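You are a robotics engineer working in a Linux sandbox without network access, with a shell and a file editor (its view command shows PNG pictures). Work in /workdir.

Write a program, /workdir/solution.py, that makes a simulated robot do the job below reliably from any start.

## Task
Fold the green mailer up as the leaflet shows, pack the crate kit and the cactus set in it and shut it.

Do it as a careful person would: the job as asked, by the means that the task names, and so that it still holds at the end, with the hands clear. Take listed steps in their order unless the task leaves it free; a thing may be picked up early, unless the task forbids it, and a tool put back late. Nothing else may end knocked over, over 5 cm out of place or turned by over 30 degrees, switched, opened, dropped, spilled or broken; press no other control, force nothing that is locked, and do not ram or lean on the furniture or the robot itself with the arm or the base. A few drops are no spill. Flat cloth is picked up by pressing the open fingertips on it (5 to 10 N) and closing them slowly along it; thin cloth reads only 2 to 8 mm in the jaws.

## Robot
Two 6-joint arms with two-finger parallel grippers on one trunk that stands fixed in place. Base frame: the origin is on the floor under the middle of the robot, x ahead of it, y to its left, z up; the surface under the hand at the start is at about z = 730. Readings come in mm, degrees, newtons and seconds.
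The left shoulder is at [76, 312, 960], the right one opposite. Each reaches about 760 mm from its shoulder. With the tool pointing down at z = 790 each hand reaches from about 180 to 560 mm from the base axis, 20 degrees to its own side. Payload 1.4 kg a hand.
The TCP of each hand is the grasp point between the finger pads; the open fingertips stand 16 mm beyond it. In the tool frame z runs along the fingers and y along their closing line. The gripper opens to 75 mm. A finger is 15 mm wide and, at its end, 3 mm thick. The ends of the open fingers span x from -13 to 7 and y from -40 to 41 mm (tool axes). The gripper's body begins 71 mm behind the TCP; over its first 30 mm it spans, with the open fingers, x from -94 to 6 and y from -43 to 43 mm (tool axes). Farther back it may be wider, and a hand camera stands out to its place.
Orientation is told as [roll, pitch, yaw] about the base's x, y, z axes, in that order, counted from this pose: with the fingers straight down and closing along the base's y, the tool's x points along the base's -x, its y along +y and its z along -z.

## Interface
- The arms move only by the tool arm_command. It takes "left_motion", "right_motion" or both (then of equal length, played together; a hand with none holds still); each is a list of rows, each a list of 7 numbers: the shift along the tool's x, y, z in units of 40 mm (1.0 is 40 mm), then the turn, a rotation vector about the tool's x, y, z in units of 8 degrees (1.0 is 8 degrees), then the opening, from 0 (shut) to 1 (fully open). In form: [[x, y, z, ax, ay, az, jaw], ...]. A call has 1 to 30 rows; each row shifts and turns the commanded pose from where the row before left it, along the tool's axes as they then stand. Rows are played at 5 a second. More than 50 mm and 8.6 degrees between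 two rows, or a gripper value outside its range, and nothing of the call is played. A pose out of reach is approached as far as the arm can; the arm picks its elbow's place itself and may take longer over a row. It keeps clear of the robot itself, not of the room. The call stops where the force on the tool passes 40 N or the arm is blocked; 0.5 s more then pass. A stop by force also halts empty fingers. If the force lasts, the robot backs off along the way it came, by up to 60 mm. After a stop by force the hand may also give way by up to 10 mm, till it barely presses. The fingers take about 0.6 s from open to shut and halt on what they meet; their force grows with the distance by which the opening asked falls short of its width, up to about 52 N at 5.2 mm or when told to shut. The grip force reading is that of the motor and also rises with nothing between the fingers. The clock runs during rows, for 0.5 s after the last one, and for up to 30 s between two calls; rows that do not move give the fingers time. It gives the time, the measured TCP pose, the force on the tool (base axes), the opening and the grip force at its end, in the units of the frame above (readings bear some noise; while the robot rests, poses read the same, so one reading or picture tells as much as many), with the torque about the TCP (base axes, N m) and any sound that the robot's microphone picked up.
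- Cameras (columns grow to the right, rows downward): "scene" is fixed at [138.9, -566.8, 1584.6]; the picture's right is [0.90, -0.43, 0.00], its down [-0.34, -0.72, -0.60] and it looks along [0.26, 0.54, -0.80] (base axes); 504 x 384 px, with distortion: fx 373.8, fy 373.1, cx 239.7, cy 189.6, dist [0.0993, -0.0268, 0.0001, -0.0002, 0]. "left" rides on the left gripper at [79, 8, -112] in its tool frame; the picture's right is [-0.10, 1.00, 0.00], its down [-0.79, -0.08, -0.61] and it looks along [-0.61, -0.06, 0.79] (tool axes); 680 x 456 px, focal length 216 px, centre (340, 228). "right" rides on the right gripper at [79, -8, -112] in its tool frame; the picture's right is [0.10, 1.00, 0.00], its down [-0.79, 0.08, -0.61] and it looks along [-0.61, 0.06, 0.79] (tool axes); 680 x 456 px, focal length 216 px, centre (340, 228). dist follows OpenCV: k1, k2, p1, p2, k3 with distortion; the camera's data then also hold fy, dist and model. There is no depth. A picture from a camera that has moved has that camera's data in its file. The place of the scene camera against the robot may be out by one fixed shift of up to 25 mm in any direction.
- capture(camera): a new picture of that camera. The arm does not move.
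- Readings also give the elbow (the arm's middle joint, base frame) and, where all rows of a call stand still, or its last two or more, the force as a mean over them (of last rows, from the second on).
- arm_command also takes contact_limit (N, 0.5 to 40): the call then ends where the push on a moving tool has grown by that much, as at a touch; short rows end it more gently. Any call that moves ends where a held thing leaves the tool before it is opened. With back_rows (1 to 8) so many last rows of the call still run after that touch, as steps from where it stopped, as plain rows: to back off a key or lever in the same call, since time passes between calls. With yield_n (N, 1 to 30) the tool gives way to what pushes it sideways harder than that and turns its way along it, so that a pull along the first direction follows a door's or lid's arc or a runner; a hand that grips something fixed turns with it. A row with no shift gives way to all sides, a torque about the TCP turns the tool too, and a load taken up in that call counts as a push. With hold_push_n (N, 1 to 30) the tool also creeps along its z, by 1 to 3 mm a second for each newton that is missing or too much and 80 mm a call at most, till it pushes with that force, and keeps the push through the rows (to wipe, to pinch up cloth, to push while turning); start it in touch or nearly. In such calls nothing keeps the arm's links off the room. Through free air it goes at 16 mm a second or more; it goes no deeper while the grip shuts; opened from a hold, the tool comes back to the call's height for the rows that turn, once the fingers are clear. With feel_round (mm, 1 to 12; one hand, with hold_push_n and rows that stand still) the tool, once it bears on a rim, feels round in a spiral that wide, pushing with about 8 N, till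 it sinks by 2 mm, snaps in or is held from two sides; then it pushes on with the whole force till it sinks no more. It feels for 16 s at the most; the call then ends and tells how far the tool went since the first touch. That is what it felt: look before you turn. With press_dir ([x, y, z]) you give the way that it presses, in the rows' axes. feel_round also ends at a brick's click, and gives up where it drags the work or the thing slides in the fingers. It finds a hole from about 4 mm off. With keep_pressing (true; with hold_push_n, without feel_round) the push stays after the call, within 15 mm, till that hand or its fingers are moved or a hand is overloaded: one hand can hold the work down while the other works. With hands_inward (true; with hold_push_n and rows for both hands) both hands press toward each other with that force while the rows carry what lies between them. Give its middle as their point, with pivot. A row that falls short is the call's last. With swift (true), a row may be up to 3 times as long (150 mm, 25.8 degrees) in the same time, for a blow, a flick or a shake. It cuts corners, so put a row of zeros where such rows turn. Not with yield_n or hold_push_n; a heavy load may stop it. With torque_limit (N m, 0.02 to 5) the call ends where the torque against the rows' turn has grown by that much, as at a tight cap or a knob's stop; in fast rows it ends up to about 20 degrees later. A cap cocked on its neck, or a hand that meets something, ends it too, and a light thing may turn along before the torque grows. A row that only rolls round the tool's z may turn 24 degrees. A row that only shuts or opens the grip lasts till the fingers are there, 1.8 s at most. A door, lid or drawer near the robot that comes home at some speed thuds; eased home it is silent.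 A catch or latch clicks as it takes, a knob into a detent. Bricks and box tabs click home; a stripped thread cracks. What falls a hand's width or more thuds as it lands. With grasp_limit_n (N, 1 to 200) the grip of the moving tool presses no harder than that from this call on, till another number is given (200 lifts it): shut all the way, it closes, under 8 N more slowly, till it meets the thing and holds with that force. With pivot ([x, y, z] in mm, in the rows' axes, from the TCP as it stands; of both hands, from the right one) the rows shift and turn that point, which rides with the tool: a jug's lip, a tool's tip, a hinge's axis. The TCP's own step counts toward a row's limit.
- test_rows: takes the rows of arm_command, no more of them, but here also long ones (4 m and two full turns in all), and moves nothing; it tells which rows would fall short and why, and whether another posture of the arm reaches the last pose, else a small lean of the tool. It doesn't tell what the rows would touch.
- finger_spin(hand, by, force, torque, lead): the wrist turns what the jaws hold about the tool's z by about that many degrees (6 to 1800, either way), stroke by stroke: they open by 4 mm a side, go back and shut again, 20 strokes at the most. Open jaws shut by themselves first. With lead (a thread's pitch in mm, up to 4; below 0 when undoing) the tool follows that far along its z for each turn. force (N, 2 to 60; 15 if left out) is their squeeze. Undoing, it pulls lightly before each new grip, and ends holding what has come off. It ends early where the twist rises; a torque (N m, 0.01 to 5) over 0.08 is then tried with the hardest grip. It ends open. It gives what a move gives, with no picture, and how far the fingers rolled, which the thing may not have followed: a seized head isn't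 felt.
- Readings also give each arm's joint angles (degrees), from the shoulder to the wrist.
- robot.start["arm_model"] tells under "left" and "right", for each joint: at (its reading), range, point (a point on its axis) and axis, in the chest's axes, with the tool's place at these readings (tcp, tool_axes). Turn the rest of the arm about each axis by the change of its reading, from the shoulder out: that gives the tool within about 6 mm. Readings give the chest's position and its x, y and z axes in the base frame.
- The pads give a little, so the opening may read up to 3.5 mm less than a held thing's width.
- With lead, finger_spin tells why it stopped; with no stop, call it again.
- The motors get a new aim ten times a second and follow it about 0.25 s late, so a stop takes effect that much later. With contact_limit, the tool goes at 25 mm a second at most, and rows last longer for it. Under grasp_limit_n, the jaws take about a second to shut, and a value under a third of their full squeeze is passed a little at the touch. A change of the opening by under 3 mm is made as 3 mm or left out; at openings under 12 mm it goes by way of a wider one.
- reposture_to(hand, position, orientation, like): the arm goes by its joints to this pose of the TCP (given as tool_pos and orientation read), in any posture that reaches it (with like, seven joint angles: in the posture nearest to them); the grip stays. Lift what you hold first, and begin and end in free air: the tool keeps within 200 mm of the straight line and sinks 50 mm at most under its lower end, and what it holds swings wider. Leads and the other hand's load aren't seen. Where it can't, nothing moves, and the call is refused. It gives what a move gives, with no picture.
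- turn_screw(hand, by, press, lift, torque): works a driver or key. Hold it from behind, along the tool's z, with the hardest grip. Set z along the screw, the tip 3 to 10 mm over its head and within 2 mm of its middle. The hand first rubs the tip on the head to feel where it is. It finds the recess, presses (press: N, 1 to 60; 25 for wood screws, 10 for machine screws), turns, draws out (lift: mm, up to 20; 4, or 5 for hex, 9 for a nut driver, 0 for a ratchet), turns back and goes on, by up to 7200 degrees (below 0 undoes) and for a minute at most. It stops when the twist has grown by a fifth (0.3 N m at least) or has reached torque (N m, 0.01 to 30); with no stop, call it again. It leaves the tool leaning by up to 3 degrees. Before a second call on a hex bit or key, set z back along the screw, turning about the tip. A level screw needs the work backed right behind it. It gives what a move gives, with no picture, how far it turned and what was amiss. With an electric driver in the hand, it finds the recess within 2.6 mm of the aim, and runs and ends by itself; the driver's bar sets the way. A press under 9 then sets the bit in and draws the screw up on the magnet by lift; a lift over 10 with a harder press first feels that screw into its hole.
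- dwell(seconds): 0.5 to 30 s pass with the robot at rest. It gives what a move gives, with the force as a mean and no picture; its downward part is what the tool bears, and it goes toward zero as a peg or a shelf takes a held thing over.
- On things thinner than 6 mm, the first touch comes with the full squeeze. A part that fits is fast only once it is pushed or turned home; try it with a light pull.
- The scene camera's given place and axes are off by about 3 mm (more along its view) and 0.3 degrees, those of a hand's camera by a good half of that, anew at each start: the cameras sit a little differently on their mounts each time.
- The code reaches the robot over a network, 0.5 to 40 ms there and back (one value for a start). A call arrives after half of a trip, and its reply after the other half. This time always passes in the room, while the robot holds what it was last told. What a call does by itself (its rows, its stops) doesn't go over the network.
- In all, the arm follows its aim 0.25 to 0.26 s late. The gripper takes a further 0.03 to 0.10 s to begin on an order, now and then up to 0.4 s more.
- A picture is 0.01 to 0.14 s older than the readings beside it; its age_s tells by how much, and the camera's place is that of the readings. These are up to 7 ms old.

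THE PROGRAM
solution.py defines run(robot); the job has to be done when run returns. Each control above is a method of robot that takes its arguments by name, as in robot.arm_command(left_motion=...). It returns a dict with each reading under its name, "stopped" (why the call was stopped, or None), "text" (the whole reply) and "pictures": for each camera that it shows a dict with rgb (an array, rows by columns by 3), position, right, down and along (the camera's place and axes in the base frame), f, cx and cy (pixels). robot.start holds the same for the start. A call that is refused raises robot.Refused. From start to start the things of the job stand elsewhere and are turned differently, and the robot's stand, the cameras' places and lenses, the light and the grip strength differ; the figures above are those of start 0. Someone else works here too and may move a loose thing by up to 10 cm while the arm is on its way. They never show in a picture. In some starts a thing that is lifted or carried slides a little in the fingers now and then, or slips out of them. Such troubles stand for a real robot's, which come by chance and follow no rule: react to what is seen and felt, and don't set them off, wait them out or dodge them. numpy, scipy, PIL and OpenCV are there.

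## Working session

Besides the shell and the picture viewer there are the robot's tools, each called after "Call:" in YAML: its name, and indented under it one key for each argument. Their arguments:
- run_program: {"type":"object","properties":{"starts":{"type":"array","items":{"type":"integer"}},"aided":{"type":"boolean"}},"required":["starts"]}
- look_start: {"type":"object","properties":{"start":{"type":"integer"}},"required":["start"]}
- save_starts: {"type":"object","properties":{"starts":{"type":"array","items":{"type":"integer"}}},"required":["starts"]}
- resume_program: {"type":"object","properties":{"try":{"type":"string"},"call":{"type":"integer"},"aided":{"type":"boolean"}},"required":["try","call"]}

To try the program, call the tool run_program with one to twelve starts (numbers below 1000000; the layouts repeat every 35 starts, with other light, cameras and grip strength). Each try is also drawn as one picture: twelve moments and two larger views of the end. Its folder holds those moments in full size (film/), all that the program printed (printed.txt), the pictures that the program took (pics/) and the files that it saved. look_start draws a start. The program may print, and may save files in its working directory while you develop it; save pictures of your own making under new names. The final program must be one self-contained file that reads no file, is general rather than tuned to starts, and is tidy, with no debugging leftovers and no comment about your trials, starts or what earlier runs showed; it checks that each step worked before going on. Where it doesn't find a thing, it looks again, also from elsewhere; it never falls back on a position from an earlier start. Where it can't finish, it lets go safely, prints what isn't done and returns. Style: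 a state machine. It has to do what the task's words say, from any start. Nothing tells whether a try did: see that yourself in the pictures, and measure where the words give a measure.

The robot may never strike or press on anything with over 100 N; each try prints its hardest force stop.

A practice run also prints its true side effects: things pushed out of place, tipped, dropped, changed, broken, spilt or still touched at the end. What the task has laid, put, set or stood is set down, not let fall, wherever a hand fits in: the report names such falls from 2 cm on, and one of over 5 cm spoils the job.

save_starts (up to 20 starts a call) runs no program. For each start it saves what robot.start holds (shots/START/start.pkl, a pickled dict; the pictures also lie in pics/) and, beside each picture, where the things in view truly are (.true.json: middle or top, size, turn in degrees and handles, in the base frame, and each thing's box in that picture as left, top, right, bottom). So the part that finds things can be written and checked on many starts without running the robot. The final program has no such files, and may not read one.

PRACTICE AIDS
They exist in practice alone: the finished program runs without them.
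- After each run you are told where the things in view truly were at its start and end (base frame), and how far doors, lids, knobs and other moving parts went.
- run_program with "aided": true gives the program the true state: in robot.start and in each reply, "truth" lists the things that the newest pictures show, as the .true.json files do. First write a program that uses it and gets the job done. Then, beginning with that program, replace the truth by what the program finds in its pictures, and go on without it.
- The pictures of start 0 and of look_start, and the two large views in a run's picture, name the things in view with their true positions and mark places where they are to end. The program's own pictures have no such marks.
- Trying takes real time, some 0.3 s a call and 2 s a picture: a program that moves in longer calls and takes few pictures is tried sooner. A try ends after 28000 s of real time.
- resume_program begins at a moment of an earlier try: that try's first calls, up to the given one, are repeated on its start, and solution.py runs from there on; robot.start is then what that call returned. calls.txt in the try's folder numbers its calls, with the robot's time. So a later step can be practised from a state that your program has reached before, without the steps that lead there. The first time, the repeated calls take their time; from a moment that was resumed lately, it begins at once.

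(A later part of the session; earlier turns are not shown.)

```bash
cd /workdir && cat src/a_core.py
```

```text
"""Folds a roll-end mailer, packs two small boxes in it and shuts it."""
import re
from collections import namedtuple
from contextlib import suppress
from functools import partial

import cv2
import numpy as np
from scipy.optimize import least_squares, minimize

# ---------------------------------------------------------------- geometry
TABLE_Z = 730.0
TIP = 16.0  # the fingertips stand this far beyond the TCP
DOWN = np.diag([-1.0, 1.0, -1.0])
EX, EY, EZ = np.eye(3)
HANDS = ("left", "right")


class Trouble(Exception):
    """A step that did not work."""


def vec(*a):
    return np.array(a, float)


def unit(v):
    v = np.asarray(v, float)
    return v / np.linalg.norm(v)


def rotv(v):
    """Rotation matrix of a rotation vector in radians."""
    return cv2.Rodrigues(np.asarray(v, float))[0]


def logm(R):
    return cv2.Rodrigues(np.ascontiguousarray(R))[0].ravel()


def turn(axis, deg):
    return rotv(np.asarray(axis, float) * np.radians(deg))


def from_rpy(r, p, y):
    return turn(EZ, y) @ turn(EY, p) @ turn(EX, r) @ DOWN


def to_rpy(R):
    M = R @ DOWN.T
    return np.degrees([np.arctan2(M[2, 1], M[2, 2]), -np.arcsin(M[2, 0]), np.arctan2(M[1, 0], M[0, 0])])


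def sin(deg):
    return np.sin(np.radians(deg))


def cos(deg):
    return np.cos(np.radians(deg))


def wrap(deg):
    return (deg + 180.0) % 360.0 - 180.0


def tool_frame(along, back):
    """Tool axes: fingers along `along`, the camera's side toward `back`."""
    z = unit(along)
    x = unit(np.asarray(back, float) - z * (z @ back))
    return np.column_stack([x, np.cross(z, x), z])


# ---------------------------------------------------------------- one arm
JOINTS = [0, 1, 3, 4, 5, 6]
GAIN = vec(80, 80, 80, 10, 10, 10)  # N m per radian
LAG = vec(0.17, 0.6, 0.3, 0.25, 0.35, 0.2)  # degrees that friction holds a joint back
# points on the gripper's body and its camera, from the fingertips; they keep ahead of or above the robot's stand
BODY = np.vstack([np.mgrid[-96:9:26, -46:47:23, -120:-84:35].reshape(3, -1).T, np.mgrid[6:103:24, -24:25:24, -160:-111:48].reshape(3, -1).T])
STAND_X, STAND_Z = 190.0, 880.0
# calibration: joint offsets, camera shift and turn, sag under weight, backlash
CAL_MEAN = np.r_[np.zeros(12), 0, 0.03, 0.08, 0.35, 0.1, 0, -0.12, np.zeros(5)]
CAL_SPREAD = np.r_[[2.0] * 6, [1.5] * 3, [0.2] * 3, 0.01, 0.03, 0.06, 0.2, 0.2, 0.01, [0.08] * 6]


class Arm:
    """Kinematics of one arm, with the difference between read and true pose."""

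    def __init__(self, start, side):
        model = start["arm_model"][side]
        chest = np.array(start["chest position"], float)
        self.side = side
        self.sign = 1 if side == "left" else -1
        self.q0 = np.array(model["at"])[JOINTS]
        self.limits = np.array(model["range"])[JOINTS]
        self.points = np.array(model["point"])[JOINTS] + chest
        self.axes = np.array([unit(a) for a in np.array(model["axis"])[JOINTS]])
        self.tcp0 = np.array(model["tcp"]) + chest
        u, _, vt = np.linalg.svd(np.array(model["tool_axes"]).T)
        self.rot0 = u @ vt
        self.cal = CAL_MEAN.copy()
        self.way = np.zeros(6)  # the way that each joint last went
        self.lag = LAG.copy()
        self.jaw = 1.0
        self.q = self.q0.copy()
        self.read(start)
        self.sync()

    def chain(self, q):
        R, t = np.eye(3), np.zeros(3)
        points, axes = np.zeros((6, 3)), np.zeros((6, 3))
        for i in range(6):
            points[i], axes[i] = R @ self.points[i] + t, R @ self.axes[i]
            step = rotv(self.axes[i] * np.radians(q[i] - self.q0[i]))
            t = t + R @ (self.points[i] - step @ self.points[i])
            R = R @ step
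        return R @ self.tcp0 + t, R @ self.rot0, points, axes

    def fk(self, q):
        return self.chain(q)[:2]

    def ik(self, p, R, q=None):
        """Joint angles for a TCP pose, or None."""
        if q is None:
            d = p - self.points[0]
            q = vec(-self.sign * np.degrees(np.arctan2(d[1], d[0])), 45, 70, 50, 90, 0)
            Rq = self.fk(q)[1]
            q[5] = self.sign * np.degrees(np.arctan2(R[:, 0] @ Rq[:, 1], R[:, 0] @ Rq[:, 0])) * (Rq[:, 2] @ self.chain(q)[3][5]) * self.sign
        q = np.array(q, float)
        for _ in range(40):
            pc, Rc, points, axes = self.chain(q)
            err = np.r_[p - pc, 200 * logm(R @ Rc.T)]
            if np.abs(err).max() < 0.02:
                return q
            jac = np.vstack([np.cross(axes, pc - points).T, 200 * axes.T])
            dq = np.degrees(np.linalg.solve(jac.T @ jac + 25 * np.eye(6), jac.T @ err))
            q = q + dq * min(1.0, 25 / np.abs(dq).max())
        return None

    def margin(self, q):
        """Degrees from the nearest joint limit."""
        if q is None:
            return -99.0
        return min((q - self.limits[:, 0]).min(), (self.limits[:, 1] - q).min())

    def weight_torque(self, q):
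        p, R, pts, axes = self.chain(q)
        middles = [(pts[1] + pts[2]) / 2, (pts[2] + pts[3]) / 2, pts[4], p - R @ vec(40, 0, 110)]
        torque = np.zeros(6)
        for middle, kg, n in zip(middles, (1.3, 1.0, 0.8, 0.7), (2, 3, 4, 6)):
            d = middle - pts[:n]
            torque[:n] += 0.0098 * kg * (d[:, 0] * axes[:n, 1] - d[:, 1] * axes[:n, 0])
        return torque

    def slack(self, q, way, cal=None, torque=None):
        """True minus read joint angles."""
        cal = self.cal if cal is None else cal
        torque = self.weight_torque(q) if torque is None else torque
        return cal[:6] + cal[12:18] * torque + cal[18:24] * way

    def read(self, reply):
        s = self.side
        self.read_pose = np.array(reply[s + "_tool_pos"], float), from_rpy(*reply[s + "_orientation"])
        rough = np.array(reply[s + "_joint angles"], float)[JOINTS]
        fine = self.ik(*self.read_pose, rough)
        self.q = rough if fine is None else (rough + fine) / 2
        self.gap = reply[s + "_finger_gap"]
        self.force = np.array(reply[s + "_wrist_force"], float)

    def sync(self):
        """Takes the commanded pose to be where the arm is."""
        self.cmd = self.read_pose
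        self.q_cmd = self.q.copy()
        self.q_aim = self.q.copy()
        self.push = np.zeros(4)
        self.trim = np.zeros(6)  # how far the commands lead, to bear an unforeseen load

    def pose(self):
        """True place of the fingertips and the tool's axes."""
        return self.pose_at(self.q)

    def pose_at(self, q):
        p, R = self.fk(q + self.slack(q, self.way))
        return p + TIP * R[:, 2], R

    def aim(self):
        return self.pose_at(self.q_aim)

    def hulls(self, whole):
        """Corner points of convex pieces that enclose the hand, or the whole arm."""
        tip, R = self.pose()

        def slab(x0, x1, y0, y1, z):
            return [tip + R @ vec(x, y, -z) for x in (x0, x1) for y in (y0, y1)]

        half = self.gap / 2
        out = [slab(-96, 8, -46, 46, 85) + slab(-96, 8, -46, 46, 120), slab(-80, -8, -36, 36, 120) + slab(-80, -8, -36, 36, 175)]
        for s in (-1, 1):
            knee = slab(-28, 7, s * half, s * (half + 13), 35)
            out += [slab(-8, 7, s * half, s * (half + 4), -1) + knee, knee + slab(-90, 7, s * half * 0.3, s * (half * 0.3 + 34), 85)]
        if self.jaw == 0 and self.gap > 30:  # a pack in the fingers
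            out.append(slab(-52, 52, -half - 3, half + 3, -28) + slab(-52, 52, -half - 3, half + 3, 30))
        if whole:
            out.append(slab(-20, 102, -24, 24, 112) + slab(-20, 102, -24, 24, 160))
            joints = self.chain(self.q + self.cal[:6])[2]
            ball = 55 * np.vstack([np.eye(3), -np.eye(3), np.mgrid[-1:2:2, -1:2:2, -1:2:2].reshape(3, -1).T * 0.58])
            out += [np.vstack([a + ball, b + ball]) for a, b in zip(joints, joints[1:])]
        return [np.array(points) for points in out]

    def solve(self, tip, R, q=None):
        """Joint readings at which the fingertips truly have this pose, or None."""
        q = self.ik(tip - TIP * R[:, 2], R, q)
        if q is None:
            return None
        return q - self.slack(q - self.slack(q, self.way), self.way)

    def reach(self, tip, R):
        """How much room a pose leaves to the joints' limits, to a straight elbow, to the table and to the stand."""
        q, (x, _, z) = self.solve(tip, R), (tip + BODY @ R.T).T
        if q is None:
            return -99.0
        return min(self.margin(q), q[2] / 3, z.min() - TABLE_Z, np.maximum(x - STAND_X, z - STAND_Z).min() / 2)

    def reaching(self, tip, pitch=0.0, twist=np.eye(3)):
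        """Tool axes that point away from the shoulder, pitched no farther than it takes to get there; or None."""
        bearing = np.degrees(np.arctan2(*(tip - self.points[0])[1::-1]))
        tools = (turn(EZ, bearing) @ turn(EY, pitch - more) @ twist @ DOWN for more in range(0, 65, 5))
        return next((R for R in tools if self.reach(tip, R) > 8), None)

    def row(self, q, push, jaw):
        """The next row: aims at joint angles q, ahead of friction, pushing with `push` newtons."""
        self.way = np.clip(self.way + (q - self.q_aim) / 0.1, -1, 1)
        self.q_aim, self.push, self.jaw = q, push, jaw
        return self.row_to(q + self.way * self.lag + self.trim + self.wind_up(q, push))

    def wind_up(self, q, push):
        if not push.any():
            return np.zeros(6)
        p, R, points, axes = self.chain(q)
        spot = p + TIP * R[:, 2] + push[3] * R[:, 1]
        return np.degrees(np.cross(axes, spot - points) @ push[:3] / 1000 / GAIN)

    def row_to(self, q_cmd):
        q_cmd = np.clip(q_cmd, self.limits[:, 0] + 0.5, self.limits[:, 1] - 0.5)
        p0, R0 = self.cmd
        p, R = self.fk(q_cmd)
        shift, spin = R0.T @ (p - p0), np.degrees(logm(R0.T @ R))
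        share = min(1.0, 49 / max(np.linalg.norm(shift), 1e-9), 8.5 / max(np.linalg.norm(spin), 1e-9))
        shift, spin = shift * share, spin * share
        self.cmd = p0 + R0 @ shift, R0 @ rotv(np.radians(spin))
        self.q_cmd = q_cmd
        return [float(x) for x in (*(shift / 40), *(spin / 8), self.jaw)]

    def learn_lag(self):
        """At rest in free air: notes how far each joint stays behind its command."""
        seen = np.clip((self.q_cmd - self.q) * self.way, 0.4 * LAG, 1.8 * LAG)
        moved = (np.abs(self.way) > 0.99) & (np.abs(self.q_aim - self.q) < 0.8)
        self.lag += 0.15 * moved * (seen - self.lag)

    def mend_row(self):
        """A row that takes out what is left between aim and reading."""
        err = self.q_aim - self.q
        q_cmd = self.q_cmd.copy()
        for j in np.flatnonzero(np.abs(err) > vec(0.06, 0.06, 0.07, 0.12, 0.15, 0.3)):
            way = np.sign(err[j])
            if way * (self.q_cmd[j] - self.q[j]) > 0.5 * self.lag[j]:
                q_cmd[j] += err[j]
            else:
                q_cmd[j] = self.q_aim[j] + 0.9 * way * self.lag[j]
            self.way[j] = way
        return self.row_to(q_cmd)


class Way:
    """A waypoint: fingertips' place, tool axes, and how to get there."""

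    def __init__(self, tip=None, R=None, jaw=None, push=None, speed=30.0, rows=1, joints=False):
        self.tip, self.R, self.jaw, self.push = tip, R, jaw, push
        self.speed, self.rows, self.joints = speed, rows, joints


# ---------------------------------------------------------------- both arms
class Rig:
    """Plays waypoints on both arms."""

    def __init__(self, robot):
        self.robot = robot
        self.reply = robot.start
        self.arm = {side: Arm(robot.start, side) for side in HANDS}
        self.clicks = 0
        self.scene_mend = None

    def plan(self, arm, ways):
        """Joint angles, push and opening for each row of a list of waypoints."""
        steps = []
        q, push, jaw = arm.q_aim, arm.push, arm.jaw
        tip, R = arm.aim()
        for way in ways:
            tip1 = tip if way.tip is None else np.asarray(way.tip, float)
            R1 = R if way.R is None else way.R
            push1 = push if way.push is None else np.r_[way.push, 0.0][:4]
            jaw1 = jaw if way.jaw is None else way.jaw
            spin = logm(R.T @ R1)
            n = max(way.rows, np.linalg.norm(tip1 - tip) / way.speed,
                    np.degrees(np.linalg.norm(spin)) / min(7.0, way.speed * 0.6))
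            q_from, q_to = q, arm.solve(tip1, R1) if way.joints else None
            if way.joints:
                if arm.margin(q_to) < 1:
                    raise Trouble("the %s hand cannot reach %s" % (arm.side, np.round(tip1)))
                poses = [arm.fk(q + (q_to - q) * k / 8) for k in range(9)]
                n = max([n] + [8 * max(np.linalg.norm(b[0] - a[0]) / way.speed,
                                       np.degrees(np.linalg.norm(logm(a[1].T @ b[1]))) / 7)
                               for a, b in zip(poses, poses[1:])])
            n = int(np.ceil(n - 1e-6))
            for k in range(1, n + 1):
                s = k / n
                if way.joints:
                    q = q_from + (q_to - q_from) * s
                elif way.tip is not None or way.R is not None:
                    q = arm.solve(tip + (tip1 - tip) * s, R @ rotv(spin * s), q)
                    if arm.margin(q) < 0.5:
                        raise Trouble("the %s hand cannot reach %s" % (arm.side, np.round(tip1)))
                steps.append((q, push + (push1 - push) * s, jaw + (jaw1 - jaw) * s))
            tip, R, push, jaw = tip1, R1, push1, jaw1
        return steps

    def take_in(self, reply):
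        self.reply = reply
        self.clicks += reply["text"].count("click")
        for arm in self.arm.values():
            arm.read(reply)

    def send(self, rows, carrying=False, **options):
        """Plays rows and tells how many were done: fewer if the fingers lost touch or a pose was just missed."""
        self.take_in(self.robot.arm_command(**{side + "_motion": r for side, r in rows.items()}, **options))
        stop, text = self.reply["stopped"], self.reply["text"]
        short = re.search(r"row (\d+):[^)]*short by ([\d.]+) mm and ([\d.]+)", text)
        if not stop and not short:
            return max(len(r) for r in rows.values())
        if not stop:
            for side in HANDS:
                (self.halt if side in rows else self.anchor)(side)
            if max(float(short[2]), float(short[3])) > 7:
                raise Trouble("a pose is out of reach")
            return int(short[1])
        for arm in self.arm.values():  # a stop resets the commanded poses of both arms
            arm.cmd = arm.read_pose
        for side in rows:
            self.arm[side].sync()
        if carrying or "left the tool" not in stop:
            raise Trouble("a move was cut short: " + stop)
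        for side in set(HANDS) - set(rows):
            self.send({side: [self.arm[side].row_to(self.arm[side].q_cmd) for _ in range(3)]})
        return int(re.search(r"stopped in row (\d+)", text + "stopped in row 1")[1]) - 1

    def move(self, left=(), right=(), free=False, **options):
        """Plays the waypoints; `free` says that the hands end in free air, `carrying` that a thing must stay in them."""
        plans = {side: self.plan(self.arm[side], ways) for side, ways in zip(HANDS, (left, right)) if ways}
        first, total, stops = 0, max(len(p) for p in plans.values()), 0
        while first < total:
            count = min(30, total - first)
            rows = {}
            for side, steps in plans.items():
                arm = self.arm[side]
                if first < len(steps):
                    part = [arm.row(*step) for step in steps[first:first + count]]
                    rows[side] = part + [[0.0] * 6 + [arm.jaw]] * (count - len(part))
            done = self.send(rows, **options)
            first, stops = first + done, stops + (done < count)
            if stops > 10:
                raise Trouble("a move keeps being cut short")
        if free:
            for side in plans:
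                self.arm[side].learn_lag()

    def go(self, side, *ways, **options):
        self.move(**{side: ways}, **options)

    def settle(self, *sides, within=0.8, tries=3):
        """In free air: corrects until the fingertips are where they were aimed."""
        for _ in range(tries):
            off = [s for s in sides if np.linalg.norm(self.arm[s].pose()[0] - self.arm[s].aim()[0]) > within]
            if not off:
                return
            self.send({s: [self.arm[s].mend_row()] for s in off})

    def anchor(self, side):
        """Gives the commanded pose outright, since rows only tell its changes and their errors add up."""
        place, R = self.arm[side].cmd
        with suppress(self.robot.Refused):
            self.take_in(self.robot.reposture_to(hand=side, position=place.tolist(), orientation=to_rpy(R).tolist(),
                                                 like=self.reply[side + "_joint angles"]))

    def halt(self, side):
        """Lets an arm stay where it is, without pushing."""
        self.arm[side].sync()
        self.anchor(side)

    def wait(self, seconds):
        self.take_in(self.robot.dwell(seconds=seconds))

    def picture(self, name):
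        return self.robot.capture(camera=name)["pictures"][name]

    def look(self, name):
        return View(name, self.picture(name), self.arm, self.scene_mend)
```

```bash
cd /workdir && awk '/CK s4/,/CK s5/' runs/084_start212/log.txt | cut -c1-250; awk '/CK s4/,/CK s5/' runs/083_start195/log.txt | cut -c1-250; cat runs/084_start221/log.txt | cut -c1-230 | head -70; cat src/e_hand.py
```

```text
CK s4 fold the back wall call 98 t 192 03:03 cpu 13
101 took l:(26,-51,28) e(0,0,-1) F(-1,1,0) g2 :: F=81 |388,8,-91
105 handed r:(66,163,64) e(4,7,5) F(-1,1,-1) g3 l:(11,-65,33) e(-13,-3,5) F(-0,-4,5) g2 :: F=77 lid=2 Lo=3 Lt=2 Rw=10 |383,-12,-88 tilt 13
106 released r:(63,158,63) e(1,2,4) F(-0,1,0) g2 l:(19,9,52) e(-0,1,2) F(-1,-0,1) g75 :: B=3 lid=6 Lt=4 Rw=2 |376,-10,-88 tilt 11
110 up r:(65,50,113) e(4,3,-4) F(4,4,-0) g2 l:(19,3,4) e(-1,6,-2) F(1,-3,18) g75 :: B=78 lid=11 Lo=1 Lt=1 Lw=-3 |375,-15,-88
114 lid l:(16,43,166) e(0,-1,-0) F(1,1,2) g2 :: B=64 lid=8 |370,-13,-90 tilt 16
   # 123 ["left hand out of reach, approached as far as the arm can: row 3 (row 3: the arm would meet the robot's body; short by 6.0 mm and 1.0 degrees)"]
   # 126 ["left hand out of reach, approached as far as the arm can: row 1 (row 1: the arm would meet the robot's body; short by 10.0 mm and 2.0 degrees)"]
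MISHAP a pose is out of reach ['fold_back', 'set_back']
CK r138 RETRY a pose is out of reach call 138 t 279 03:06 cpu 15
141 seen lrs 0.96 [404.2 -16.  -87.3] F~75 B~78 lid~2 ::  |407,-12,-87
CK s5 fold the right back ear call 141 t 279 03:06 cpu 18
CK s4 fold the back wall call 97 t 187 01:36 cpu 13
99 took l:(25,-51,29) e(-1,1,0) F(1,-1,0) g2 :: F=83 |396,25,-86
103 handed r:(66,162,62) e(4,7,4) F(-1,3,0) g3 l:(12,-62,32) e(-12,-1,5) F(-2,-5,4) g2 :: F=80 Lo=3 Rw=11 |387,9,-84 tilt 15
104 released r:(63,158,62) e(1,3,4) F(-1,1,0) g2 l:(21,9,51) e(1,1,1) F(-1,0,1) g75 :: B=2 lid=5 Lt=4 Rw=3 |380,10,-84 tilt 12
108 up r:(66,50,114) e(4,2,-3) F(3,2,1) g2 l:(18,5,5) e(-2,8,-1) F(0,-3,15) g75 :: B=76 lid=12 Lo=1 Lt=1 Lw=-2 Rw=5 |377,3,-85
112 lid l:(17,43,166) e(2,1,0) F(2,0,2) g2 :: B=65 lid=8 |372,7,-86 tilt 14
121 held l:(14,-68,81) e(-1,2,6) F(-1,1,3) g2 :: B=139 lid=12 Lbe=-7 |403,2,-87
128 seen lrs 0.94 [402.7 -19.4 -90.3] F~79 B~80 lid~3 ::  |403,5,-87
CK s5 fold the right back ear call 128 t 280 01:40 cpu 17
FORCE 
CK s0 find the blank call 0 t 0 02:59 cpu 0
16 calibrated [0.3, 0.4, 0.4, 0.4, 0.4, 0.4, 0.3] [ 286.4   30.9 -121.4]
36 calibrated [0.3, 0.4, 0.4, 0.5, 0.4, 0.5, 0.3, 0.6, 1.0, 0.4, 0.7, 0.4, 0.6, 0.7] [ 287.3   31.5 -121.3]
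42 calibrated [0.3, 0.4, 0.4, 0.5, 0.4, 0.5, 0.3, 0.6, 1.0, 0.4, 0.7, 0.4, 0.6, 0.6] [ 287.3   31.6 -121.3]
44 stayed [ 286.    25.4 -121.4] [ 283.5   23.4 -121.3] 0.92 0.93
CK s1 clear the way call 44 t 66 03:01 cpu 6
46 pack crat [0.83, 0.69] [501.7 173.   68.6] [509.0, 171.0, 738.0] 69.00
50 pack cact [0.77, 0.48] [ 418.5 -198.2  145.5] [426.0, -194.0, 738.0] 145.00
52 pack cact [0.85, 0.51] [ 418.7 -197.6  147.2] [426.0, -194.0, 738.0] 145.00
55 gripped r:(128,229,5) e(1,-2,-2) F(0,0,3) g55 ::  |293,33,-122
CK s2 slide the blank into place call 61 t 100 03:01 cpu 8
63 stroke left 0 [  0.  -0. -90.] [277.6  26.5 733. ] [350.7  26.1 733. ] [349.4  23.7 730.6]
66 moved 1.00 [ 351.7   29.3 -120.3]  ::  |357,31,-121
68 stroke left 1 [ 0. -0.  0.] [499.2 153.4 730. ] [373.3 196.2 730. ] [410.5 186.2 744.6]
71 moved 1.00 [ 315.8   25.6 -101.1]  ::  |320,27,-101
72 stroke left 1 [ 0. -0.  0.] [414.2 191.3 730. ] [339.2 199.2 730. ] [378.9 189.  745.1]
75 moved 1.00 [302.7  20.1 -94.3]  ::  |307,21,-94
76 stroke left 0 [ 0. 10.  0.] [301.   23.6 734. ] [347.7   6.5 734. ] [343.8   8.  731.1]
79 moved 0.99 [335.4   4.2 -92. ]  ::  |340,6,-92
CK s3 fold the front wall call 79 t 148 03:03 cpu 12
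79 in the way crate kit [411.9 198.9  91.3]
81 pack crat [0.76, 0.67] [410.9 201.1  91.5] [417.0, 201.0, 738.0] 91.00
83 pack crat [0.68, 0.65] [410.9 201.1  91.5] [417.0, 201.0, 738.0] 91.00
85 pack crat [0.76, 0.67] [411.3 202.   91.8] [417.0, 201.0, 738.0] 91.00
87 pack crat [0.68, 0.65] [411.3 202.   91.8] [417.0, 201.0, 738.0] 91.00
89 pack crat [0.76, 0.67] [411.  202.1  91.7] [417.0, 201.0, 738.0] 91.00
91 pack crat [0.68, 0.65] [411.  202.1  91.7] [417.0, 201.0, 738.0] 91.00
93 pack crat [0.76, 0.67] [412.1 202.1  91.7] [417.0, 201.0, 738.0] 91.00
95 pack crat [0.68, 0.65] [412.1 202.1  91.7] [417.0, 201.0, 738.0] 91.00
97 pack crat [0.76, 0.67] [411.8 202.1  91.6] [417.0, 201.0, 738.0] 91.00
99 pack crat [0.68, 0.65] [411.8 202.1  91.6] [417.0, 201.0, 738.0] 91.00
101 pack crat [0.76, 0.66] [411.1 201.8  91.7] [417.0, 201.0, 738.0] 91.00
103 pack crat [0.68, 0.65] [411.1 201.8  91.7] [417.0, 201.0, 738.0] 91.00
105 pack crat [0.76, 0.66] [411.8 202.2  91.9] [417.0, 201.0, 738.0] 91.00
107 pack crat [0.68, 0.65] [411.8 202.2  91.9] [417.0, 201.0, 738.0] 91.00
109 pack crat [0.76, 0.66] [411.8 201.6  91.6] [417.0, 201.0, 738.0] 91.00
111 pack crat [0.68, 0.65] [411.8 201.6  91.6] [417.0, 201.0, 738.0] 91.00
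113 pack crat [0.77, 0.67] [411.4 202.4  91.7] [417.0, 201.0, 738.0] 91.00
115 pack crat [0.68, 0.65] [411.4 202.4  91.7] [417.0, 201.0, 738.0] 91.00
117 pack crat [0.76, 0.66] [411.7 202.2  91.8] [417.0, 201.0, 738.0] 91.00
119 pack crat [0.68, 0.65] [411.7 202.2  91.8] [417.0, 201.0, 738.0] 91.00
121 pack crat [0.76, 0.66] [411.2 202.8  91.7] [417.0, 201.0, 738.0] 91.00
123 pack crat [0.68, 0.65] [411.2 202.8  91.7] [417.0, 201.0, 738.0] 91.00
125 pack crat [0.76, 0.66] [411.6 202.1  91.9] [417.0, 201.0, 738.0] 91.00
127 pack crat [0.68, 0.65] [411.6 202.1  91.9] [417.0, 201.0, 738.0] 91.00
129 pack crat [0.76, 0.66] [411.4 202.2  91.7] [417.0, 201.0, 738.0] 91.00
131 pack crat [0.68, 0.65] [411.4 202.2  91.7] [417.0, 201.0, 738.0] 91.00
133 pack crat [0.76, 0.66] [411.  201.7  91.8] [417.0, 201.0, 738.0] 91.00
135 pack crat [0.67, 0.65] [411.  201.7  91.8] [417.0, 201.0, 738.0] 91.00
MISHAP the crate kit cannot be picked up ['keep_clear', 'set_aside', 'take']
CK r144 RETRY the crate kit cannot be picked up call 144 t 291 03:06 cpu 27
147 seen lrs 0.93 [336.3   5.4 -91.9] F~-1 ::  |340,6,-92
147 in the way crate kit [408.9 198.   99. ]
149 pack crat [0.76, 0.67] [411.7 202.8  91.9] [417.0, 201.0, 738.0] 91.00
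151 pack crat [0.67, 0.65] [411.7 202.8  91.9] [417.0, 201.0, 738.0] 91.00
153 pack crat [0.76, 0.66] [411.6 202.2  91.8] [417.0, 201.0, 738.0] 91.00
155 pack crat [0.68, 0.65] [411.6 202.2  91.8] [417.0, 201.0, 738.0] 91.00
157 pack crat [0.76, 0.66] [411.3 202.2  91.9] [417.0, 201.0, 738.0] 91.00
159 pack crat [0.68, 0.64] [411.3 202.2  91.9] [417.0, 201.0, 738.0] 91.00
161 pack crat [0.76, 0.66] [411.6 202.5  91.7] [417.0, 201.0, 738.0] 91.00
163 pack crat [0.68, 0.65] [411.6 202.5  91.7] [417.0, 201.0, 738.0] 91.00
165 pack crat [0.76, 0.66] [411.2 202.1  91.8] [417.0, 201.0, 738.0] 91.00
167 pack crat [0.68, 0.65] [411.2 202.1  91.8] [417.0, 201.0, 738.0] 91.00
169 pack crat [0.76, 0.67] [411.4 201.8  91.8] [417.0, 201.0, 738.0] 91.00
171 pack crat [0.68, 0.65] [411.4 201.8  91.8] [417.0, 201.0, 738.0] 91.00
173 pack crat [0.77, 0.67] [411.6 202.4  91.9] [417.0, 201.0, 738.0] 91.00
175 pack crat [0.68, 0.65] [411.6 202.4  91.9] [417.0, 201.0, 738.0] 91.00
177 pack crat [0.76, 0.66] [411.3 202.   91.9] [417.0, 201.0, 738.0] 91.00
179 pack crat [0.68, 0.65] [411.3 202.   91.9] [417.0, 201.0, 738.0] 91.00


# ---------------------------------------------------------------- a hand at work on the mailer
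OPEN = 75.0
NO_PUSH = (0, 0, 0)


def lean(pitch=0.0, roll=0.0, spin=0.0):
    """Tool axes in a hand's own box axes: the body leans to the front by pitch and outward by roll;
    spin takes the camera from the front to the outside."""
    return turn(EY, roll) @ turn(EX, pitch) @ turn(EZ, spin) @ tool_frame(-EZ, -EY)


def heel(R):
    """How far a fingertip's lowest corner lies under its middle."""
    return 6.0 * abs(R[2, 0]) + 3.0 * abs(R[2, 1])


def bear(R, force):
    """A push on the table that leans a little the way the fingers point, which the wrist bears more stiffly."""
    return force * vec(0.4 * R[0, 2], 0.4 * R[1, 2], -1)


class Hand:
    """Moves one arm in the mailer's axes, with u counted toward the arm's own side."""

    def __init__(self, rig, side, box):
        self.rig, self.side, self.box = rig, side, box
        self.arm = rig.arm[side]
        self.flip = vec(SIGN[side], 1, 1)
        self.R, self.gap = lean(), OPEN
        self.rest = vec(270, self.arm.sign * 380, 900)

    def to(self, spot=None, R=None, gap=None, push=None, finger=0, shut=False, **how):
        """A waypoint for the fingertips' middle, or for the outer (1) or inner (-1) finger's pad."""
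        self.R = self.R if R is None else R
        self.gap = self.gap if gap is None else gap
        way = Way(jaw=0.0 if shut else None if gap is None else min(1.0, gap / OPEN), **how)
        if spot is not None:
            way.tip = self.box.at(*(self.flip * (spot + self.R[:, 1] * finger * self.gap / 2)))
            way.R = self.box.R @ (self.flip[:, None] * self.R * vec(1, self.flip[0], 1))
        if push is not None:
            way.push = np.r_[self.box.toward(*(self.flip * push)), -self.flip[0] * finger * self.gap / 2]
        return way

    def on(self, name, u, v, off=0.0, angles=()):
        """A point `off` mm outside a panel's outer face, and the way into that face; u, v as on the flat blank."""
        R, p = Mailer((0, 0, 0), {**self.box.angle, **dict(angles)}).frames()[name]
        return self.flip * (R @ (self.flip * (u, v, -off)) + p - TABLE_Z * EZ), self.flip * R[:, 2]

    def go(self, *ways, **options):
        self.rig.go(self.side, *ways, **options)

    def where(self, finger=0):
        tip, R = self.arm.pose()
        return self.flip * self.box.local(tip - R[:, 1] * self.flip[0] * finger * self.arm.gap / 2)

    def axes(self):
        """The tool's true axes, in the hand's own box axes."""
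        return self.flip[:, None] * (self.box.R.T @ self.arm.pose()[1]) * vec(1, self.flip[0], 1)

    def trace(self, ways, step=2):
        """Follows waypoints under load, leaning harder where the tool stays behind."""
        arm = self.arm
        for k in range(0, len(ways), step):
            self.go(*ways[k:k + step])
            most = np.degrees(vec(3.0, 3.0, 3.0, 1.2, 1.0, 0.4) / GAIN)
            arm.trim = np.clip(arm.trim + 0.6 * (arm.q_aim - arm.q), -most, most)

    def follow(self, ways, within=5.0, tries=3):
        """Goes from waypoint to waypoint under load, each till it is reached; tells how far off the last one it is."""
        for way in ways:
            for _ in range(tries):
                self.trace([way])
                off = np.linalg.norm(self.arm.pose()[0] - way.tip)
                if off < within:
                    break
        return off

    def ease(self):
        """Stops pushing."""
        self.arm.trim = np.zeros(6)
        self.go(self.to(push=NO_PUSH, rows=2))

    def rise(self, height):
        """Stops pushing and goes straight up to this height, if it is lower."""
        self.arm.trim = np.zeros(6)
        tip = self.arm.aim()[0]
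        top = vec(*tip[:2], max(tip[2], TABLE_Z + height))
        return [Way(push=NO_PUSH, rows=2 if self.arm.push.any() else 1), Way(top, speed=15)]

    def back(self, distance):
        """A waypoint straight back along the fingers from where the hand is aimed."""
        tip, R = self.arm.aim()
        return Way(tip - distance * R[:, 2], speed=15)

    def travel(self, spot, R, gap, height, finger=0):
        """Waypoints up to a height, across, and to a place in free air."""
        over = self.to(vec(spot[0], spot[1], max(height, spot[2])), R, gap, finger=finger)
        over.joints = np.linalg.norm(over.tip - self.arm.aim()[0]) > 150
        return self.rise(height) + [over, self.to(spot, finger=finger, speed=15)]

    def press(self, u, v, R, gap, force, height=40):
        """Presses the card on the table."""
        w = CARD + heel(R)
        self.go(*self.travel(vec(u, v, w + 12), R, gap, height), self.to(vec(u, v, w), speed=5),
                self.to(push=bear(R, force), rows=3))

    def parked(self):
        return np.linalg.norm(self.arm.aim()[0] - self.rest) < 30

    def park(self, height=120):
        if not self.parked():
            self.go(*self.rise(height), Way(self.rest, DOWN, joints=True), free=True, grasp_limit_n=200)
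            self.rig.anchor(self.side)

    def peel(self, crease, way, length, R, top, press, ahead):
        """Raises a flat flap: one finger stands by its crease, the other pinches its edge, and the hand rolls.
        The hand presses down with `press` newtons and toward the crease with `ahead`."""
        way, inset = vec(*way, 0), 9.0
        axis, span = np.cross(way, EZ), length + inset
        foot = 1 if R[:, 1] @ way > 0 else -1
        pivot = vec(*crease, CARD + heel(R)) - inset * way
        level = turn(axis, -1 - np.degrees(CARD / span)) @ R
        push, stand = bear(R, press) - ahead * way, bear(R, press) - (ahead - 2) * way
        self.go(*self.travel(pivot + 6 * EZ, level, span + 6, 40, foot), free=True)
        self.rig.settle(self.side)
        self.go(self.to(pivot, finger=foot, speed=4), self.to(push=stand, finger=0.6 * foot, rows=3))
        self.go(self.to(pivot, gap=span, finger=foot, shut=True), self.to(push=push, finger=0.6 * foot, rows=6),
                grasp_limit_n=0.5 * press)
        rep("pinch %.1f" % self.rig.reply[self.side + "_grasp_force"], self, finger=foot)
        ways = []
        for angle in (1.5, 3, 4.5, 6, 9, *np.linspace(14, top, 5)):
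            chord = vec(inset + length * cos(angle), length * sin(angle))
            rolled = turn(axis, np.degrees(np.arctan2(*chord[::-1]))) @ level
            ways.append(self.to(pivot + EZ * 2 * sin(angle), rolled, np.hypot(*chord), push, foot, shut=True, speed=10))
        self.go(*ways)
        rep("rolled", self, finger=foot)
        if self.arm.gap > span - 16:
            self.rig.wait(4)
        self.go(self.to(push=stand, finger=foot, gap=min(OPEN, span + 8)), self.to(rows=3), self.to(push=NO_PUSH, rows=3),
                self.to(pivot + 45 * EZ, turn(axis, 0.5 * top) @ R, finger=foot, speed=15))
        self.go(self.to(), grasp_limit_n=200)
```

```bash
cd /workdir; cat src/f_job.py | head -60; cat tmp/feas.py; cat src/dry_dev.py
```

```text
# ---------------------------------------------------------------- the job
# Calibration views: shift from the blank's middle (ahead, to the own side, up), then roll, pitch and spin.
VIEWS = [(0, 110, 110, 0, -20, -60), (-20, 40, 60, 15, -20, -20), (0, -30, 70, -20, -25, 20),
         (20, 20, 110, 0, -5, 60), (70, 60, 60, 25, -25, 50), (-50, 130, 50, -25, 0, 0), (40, 120, 130, 20, -35, -40)]
MIDDLE = (0, 60, 0)
WEIGHT, GYRATION = vec(0, 50, 0), 120.0  # where the flat blank's weight lies, and how widely it is spread
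PUSHES = [(182, -51, 0, 1), (-182, 51, 0, -1), (75, 218, -1, 0), (-132, -72, 1, 0)]  # edges that turn it left, and the way to push
# Views in search of a pack: the hand's place (ahead, to its own side), pitch and opening, and the middle of what it searches.
SEARCHES = [(450, 230, -18, 1, (530, 170)), (560, 190, -35, 1, (640, 120)), (330, 230, -5, 0, (410, 170)), (520, 300, -25, 0, (600, 220))]
DEEP, SIDELONG = (28, 22), (42, 50)  # grips on the front wall: the fingertips' height, and the hand's lean
OVER_SIDE = vec(0, -24, 62)  # from where the hand comes down on a side wall
# A state of the job: what it does, the creases that it moves, the test that it worked, how often it may be tried,
# and whether the standing mailer has to be in the middle for it.
State = namedtuple("State", "name action ranges worked tries at_home", defaults=(None, None, 4, True))


class Job:
    def __init__(self, robot):
        self.rig = Rig(robot)
        self.mishaps = (Trouble, robot.Refused)
        self.box = Mailer((420, 0, 0))
        self.packs, self.views = packs(), []
        self.edge = None  # the table surely reaches this near
        self.flat_place = self.home = None  # where both hands reach all of the flat blank, and of the standing mailer
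        self.locked, self.packed = set(), []
        self.heard = 0  # clicks before the side now worked on was raised
        self.holder = None  # the hand that last held the mailer steady
        self.set_down = None  # while something is held aloft: the hand, and the waypoints that put it down
        self.left, self.right = (Hand(self.rig, side, self.box) for side in HANDS)

    def pair(self, side):
        """The hand on that side, and the other one."""
        return (self.left, self.right) if side == "left" else (self.right, self.left)

    def find(self):
        homes = {hand.side: [Way(hand.rest, DOWN, jaw=0, joints=True)] for hand in (self.left, self.right)}
        self.rig.move(**homes, free=True)
        self.rig.scene_mend = None
        view = self.rig.look("scene")
        self.box.search([view], 250, 180)
        share, first = self.box.fit([view]), Mailer(self.box.place)
        if share < LIKELY:
            self.look_around()
        self.calibrate(first.place if share > SURE else None)
        after = Mailer(first.place)
        still = after.fit([View("scene", self.rig.picture("scene"), self.rig.arm)])
        note("stayed", first.place, after.place, share, still)
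        if share > LIKELY and (still < 0.7 * share or np.abs((after.place - first.place) * (1, 1, 3)).max() > 10):
            raise Trouble("the blank moved while it was measured")
        self.edge = self.box.place[0] - 120
        nearest = np.clip(self.box.at(*MIDDLE)[0] - 15, 345, 365)  # nor is it pushed far beyond where it lay
        self.flat_place = vec(np.clip(self.edge + 65, nearest, 405), 0, -90)
        self.home = vec(np.clip(self.edge + 45, 402, 415), 0, -90)

    def look_around(self):
        """Searches the whole table for the mailer with the hands' cameras."""
        for hand in (self.left, self.right):
            hand.go(*hand.rise(170), Way(vec(400, 170 * hand.arm.sign, 930), from_rpy(0, -10, 0), joints=True), free=True)
exec(open('/workdir/tmp/lib.py').read())
import traceback,multiprocessing as mp
DRY=True;Rig.anchor=Rig.wait=Rig.look=lambda s,n:None;Rig.settle=lambda s,*a,**k:None;Job.observe=lambda *a,**k:1.0;Job.check_grip=lambda *a,**k:None;Job.bring=lambda *a:None
def mv(self,left=(),right=(),free=False,**o):
    plans={s:self.plan(self.arm[s],w) for s,w in zip(HANDS,(left,right)) if w};cl=(np.zeros((1,3)),['x'])
    n=max(len(p) for p in plans.values())
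    for k in range(n):
        for s,p in plans.items():
            if k<len(p): a=self.arm[s];a.row(*p[k]);a.q=a.q_aim;a.gap=max(9,a.jaw*75 or JOB.__dict__[s].gap)
        if k%2==0 or k==n-1: W[:]=np.minimum(W,clear(self,cl)[0][:5])
    self.clicks+=0
Rig.move=mv
def one(p):
    global JOB,W
    JOB=j=job(0,(*p,-90));j.home=vec(*p,-90);b=j.box;out=[];j.flat_place=vec(*p,-90)
    def stow(side):
        h=j.pair(side)[0];j.take=lambda p,h:h;j.seek=lambda p:h;j.spot=lambda *a:True;a=h.arm;a.q=a.q_aim=a.solve(vec(530,a.sign*170,775),j.pack_grip(h,30*h.arm.sign-90));j.stow(j.packs[0])
    steps=[('front',j.fold_front),('raise',j.raise_back),('set',j.set_back)]+[(s[0]+e[0]+'ear',lambda s=s,e=e:j.fold_ear(s,e)) for s,e in(('right','back'),('left','back'),('left','front'),('right','front'))]
    steps+=[(s[0]+f.__name__[:4],lambda s=s,f=f:f(s)) for s in('right','left') for f in (j.raise_side,j.roll_side)]+[(s[0]+'stow',lambda s=s:stow(s)) for s in HANDS]+[('tuck',j.fold_tuck)]+[(s[0]+'wing',lambda s=s:j.fold_wing(s)) for s in HANDS]+[('shut',j.shut_lid)]
    for name,f in steps:
        W=np.full(5,99.)
        for h in(j.left,j.right):
            a=h.arm;a.q=a.q_aim=a.solve(vec(270,a.sign*380,900),DOWN);a.cmd=a.fk(a.q)
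        try: f()
        except Trouble as e:
            if 'tab is' not in str(e): out.append(f'{name}:X{str(e)[4]}'+str(np.round(b.local(vec(*map(float,str(e).split('[')[1][:-1].split())))).astype(int).tolist()).replace(' ',''));continue
        bad=[f'{k}{x:.0f}' for k,x,l in zip(('arms','hands','table','joint','plank'),W,(15,5,3,3,8)) if x<l]
        if bad: out.append(name+':'+','.join(bad))
    return f'{p} '+' '.join(out)
with mp.Pool(8) as P: print('\n'.join(P.map(one,eval(sys.argv[1]))))
def hand_spheres(gap,sg):
    o=[]
    for t in np.linspace(0,1,6):
        for s in(-1,1):
            for k in(0,.5,1): o.append([-(78*t-2)*k*(t>0),s*(gap/2*(1-t)+(10+gap*.25)*t+2),12-78*t,4+7*t])
    for a in np.linspace(-79,-9,4):
        for b in np.linspace(-28,28,4): o.append([a,b,-86,16])
    for z in np.linspace(-110,-150,3): o.append([-44,0,z,33])
    for t in np.linspace(0,1,8): o.append([82*t-44*(1-t),8*sg*t,-116*t-125*(1-t),8 if t<1 else 16])
    return np.array(o)
def bodies(a,q,j):
    t=np.linspace(0,1,7)[:,None];cap=lambda a,b,r:np.c_[a+(b-a)*t,np.full(7,r)]
    p,R,Q,A=a.chain(q);rad=unit(Q[4]-Q[5]-A[5]*((Q[4]-Q[5])@A[5]));ax=A[4]*np.sign(A[4]@rad);T=lambda *v:p+R@vec(*v)
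    P=np.vstack([cap(Q[2],Q[3],38),cap(Q[3],Q[3],55),cap(Q[4]-ax*24,Q[4]+ax*21,38),cap(Q[5]-R[:,2]*6,Q[5]-R[:,2]*40,35),cap(T(-44,0,-100),T(-44,0,-130),35),cap(T(-57,0,-86),T(-20,0,-86),41),cap(T(-44,0,-140),T(85,8*a.sign,-125),20)])
    p,R=a.fk(q+a.cal[:6]);h=hand_spheres(j*75,a.sign);return P,np.c_[h[:,:3]@R.T+p,h[:,3]]
GRID=np.mgrid[-208:209:6,-104:254:6].reshape(2,-1).T+.1
GR={n:np.c_[GRID[p.holds(GRID)],np.full(p.holds(GRID).sum(),1.5)] for n,p in PANELS.items()}
def cloud(box):
    f=box.frames();return np.vstack([GR[n]@f[n][0].T+f[n][1] for n in PANELS]),sum([[n]*len(GR[n]) for n in PANELS],[])
def clear(rig,cl):
    B=[bodies(a,a.q,a.jaw) for a in rig.arm.values()];P=[b[0] for b in B];S=[b[1] for b in B]
    D=lambda X:np.linalg.norm(X[0][:,None,:3]-X[1][None,:,:3],axis=2)-X[0][:,3:]-X[1][:,3]
    d=D(P);d[28:,28:]=99
    X=np.vstack([s[12:] for s in S]+[p[:28] for p in P]);e=np.linalg.norm(X[:,None,:3]-cl[0],axis=2)-X[:,3:]
    k=np.unravel_index(e.argmin(),e.shape);Y=np.vstack(S+[p[14:] for p in P])
    plank=(np.linalg.norm(np.maximum(np.c_[Y[:,0]-150,np.abs(Y[:,2]-835)-15],0),axis=1)-Y[:,3]).min()
    return [d.min(),D(S).min(),min((s[36:,2]-s[36:,3]).min() for s in S)-730,min(a.margin(a.q) for a in rig.arm.values()),plank,e.min()],cl[1][k[1]]+'/'+('L','R','arm','arm')[k[0]//(len(S[0])-12)]+str(k[0]%(len(S[0])-12)+12)
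def dry_move(self,left=(),right=(),free=False,**o):
    import traceback
    plans={s:self.plan(self.arm[s],w) for s,w in zip(HANDS,(left,right)) if w};m=[];nm=[];cl=cloud(JOB.box)
    for k in range(max(len(p) for p in plans.values())):
        for s,p in plans.items():
            if k<len(p): a=self.arm[s];a.row(*p[k]);a.q=a.q_aim;a.gap=max(6,a.jaw*75 or JOB.__dict__[s].gap)
        c,n=clear(self,cl);m.append(c);nm.append(n)
    m=np.array(m);n=nm[m[:,5].argmin()];m=m.min(0)
    bad=[f'{k} {x:.0f}' for k,x,l in zip(('arms','hands','table','joint','plank',n),m,(25,10,5,4,10,3)) if x<l]
    if bad: print('  tight',bad,[f'{f.name}:{f.line[:40]}' for f in traceback.extract_stack()[1:-1] if f.name not in('go','move','run')][-2:])
```

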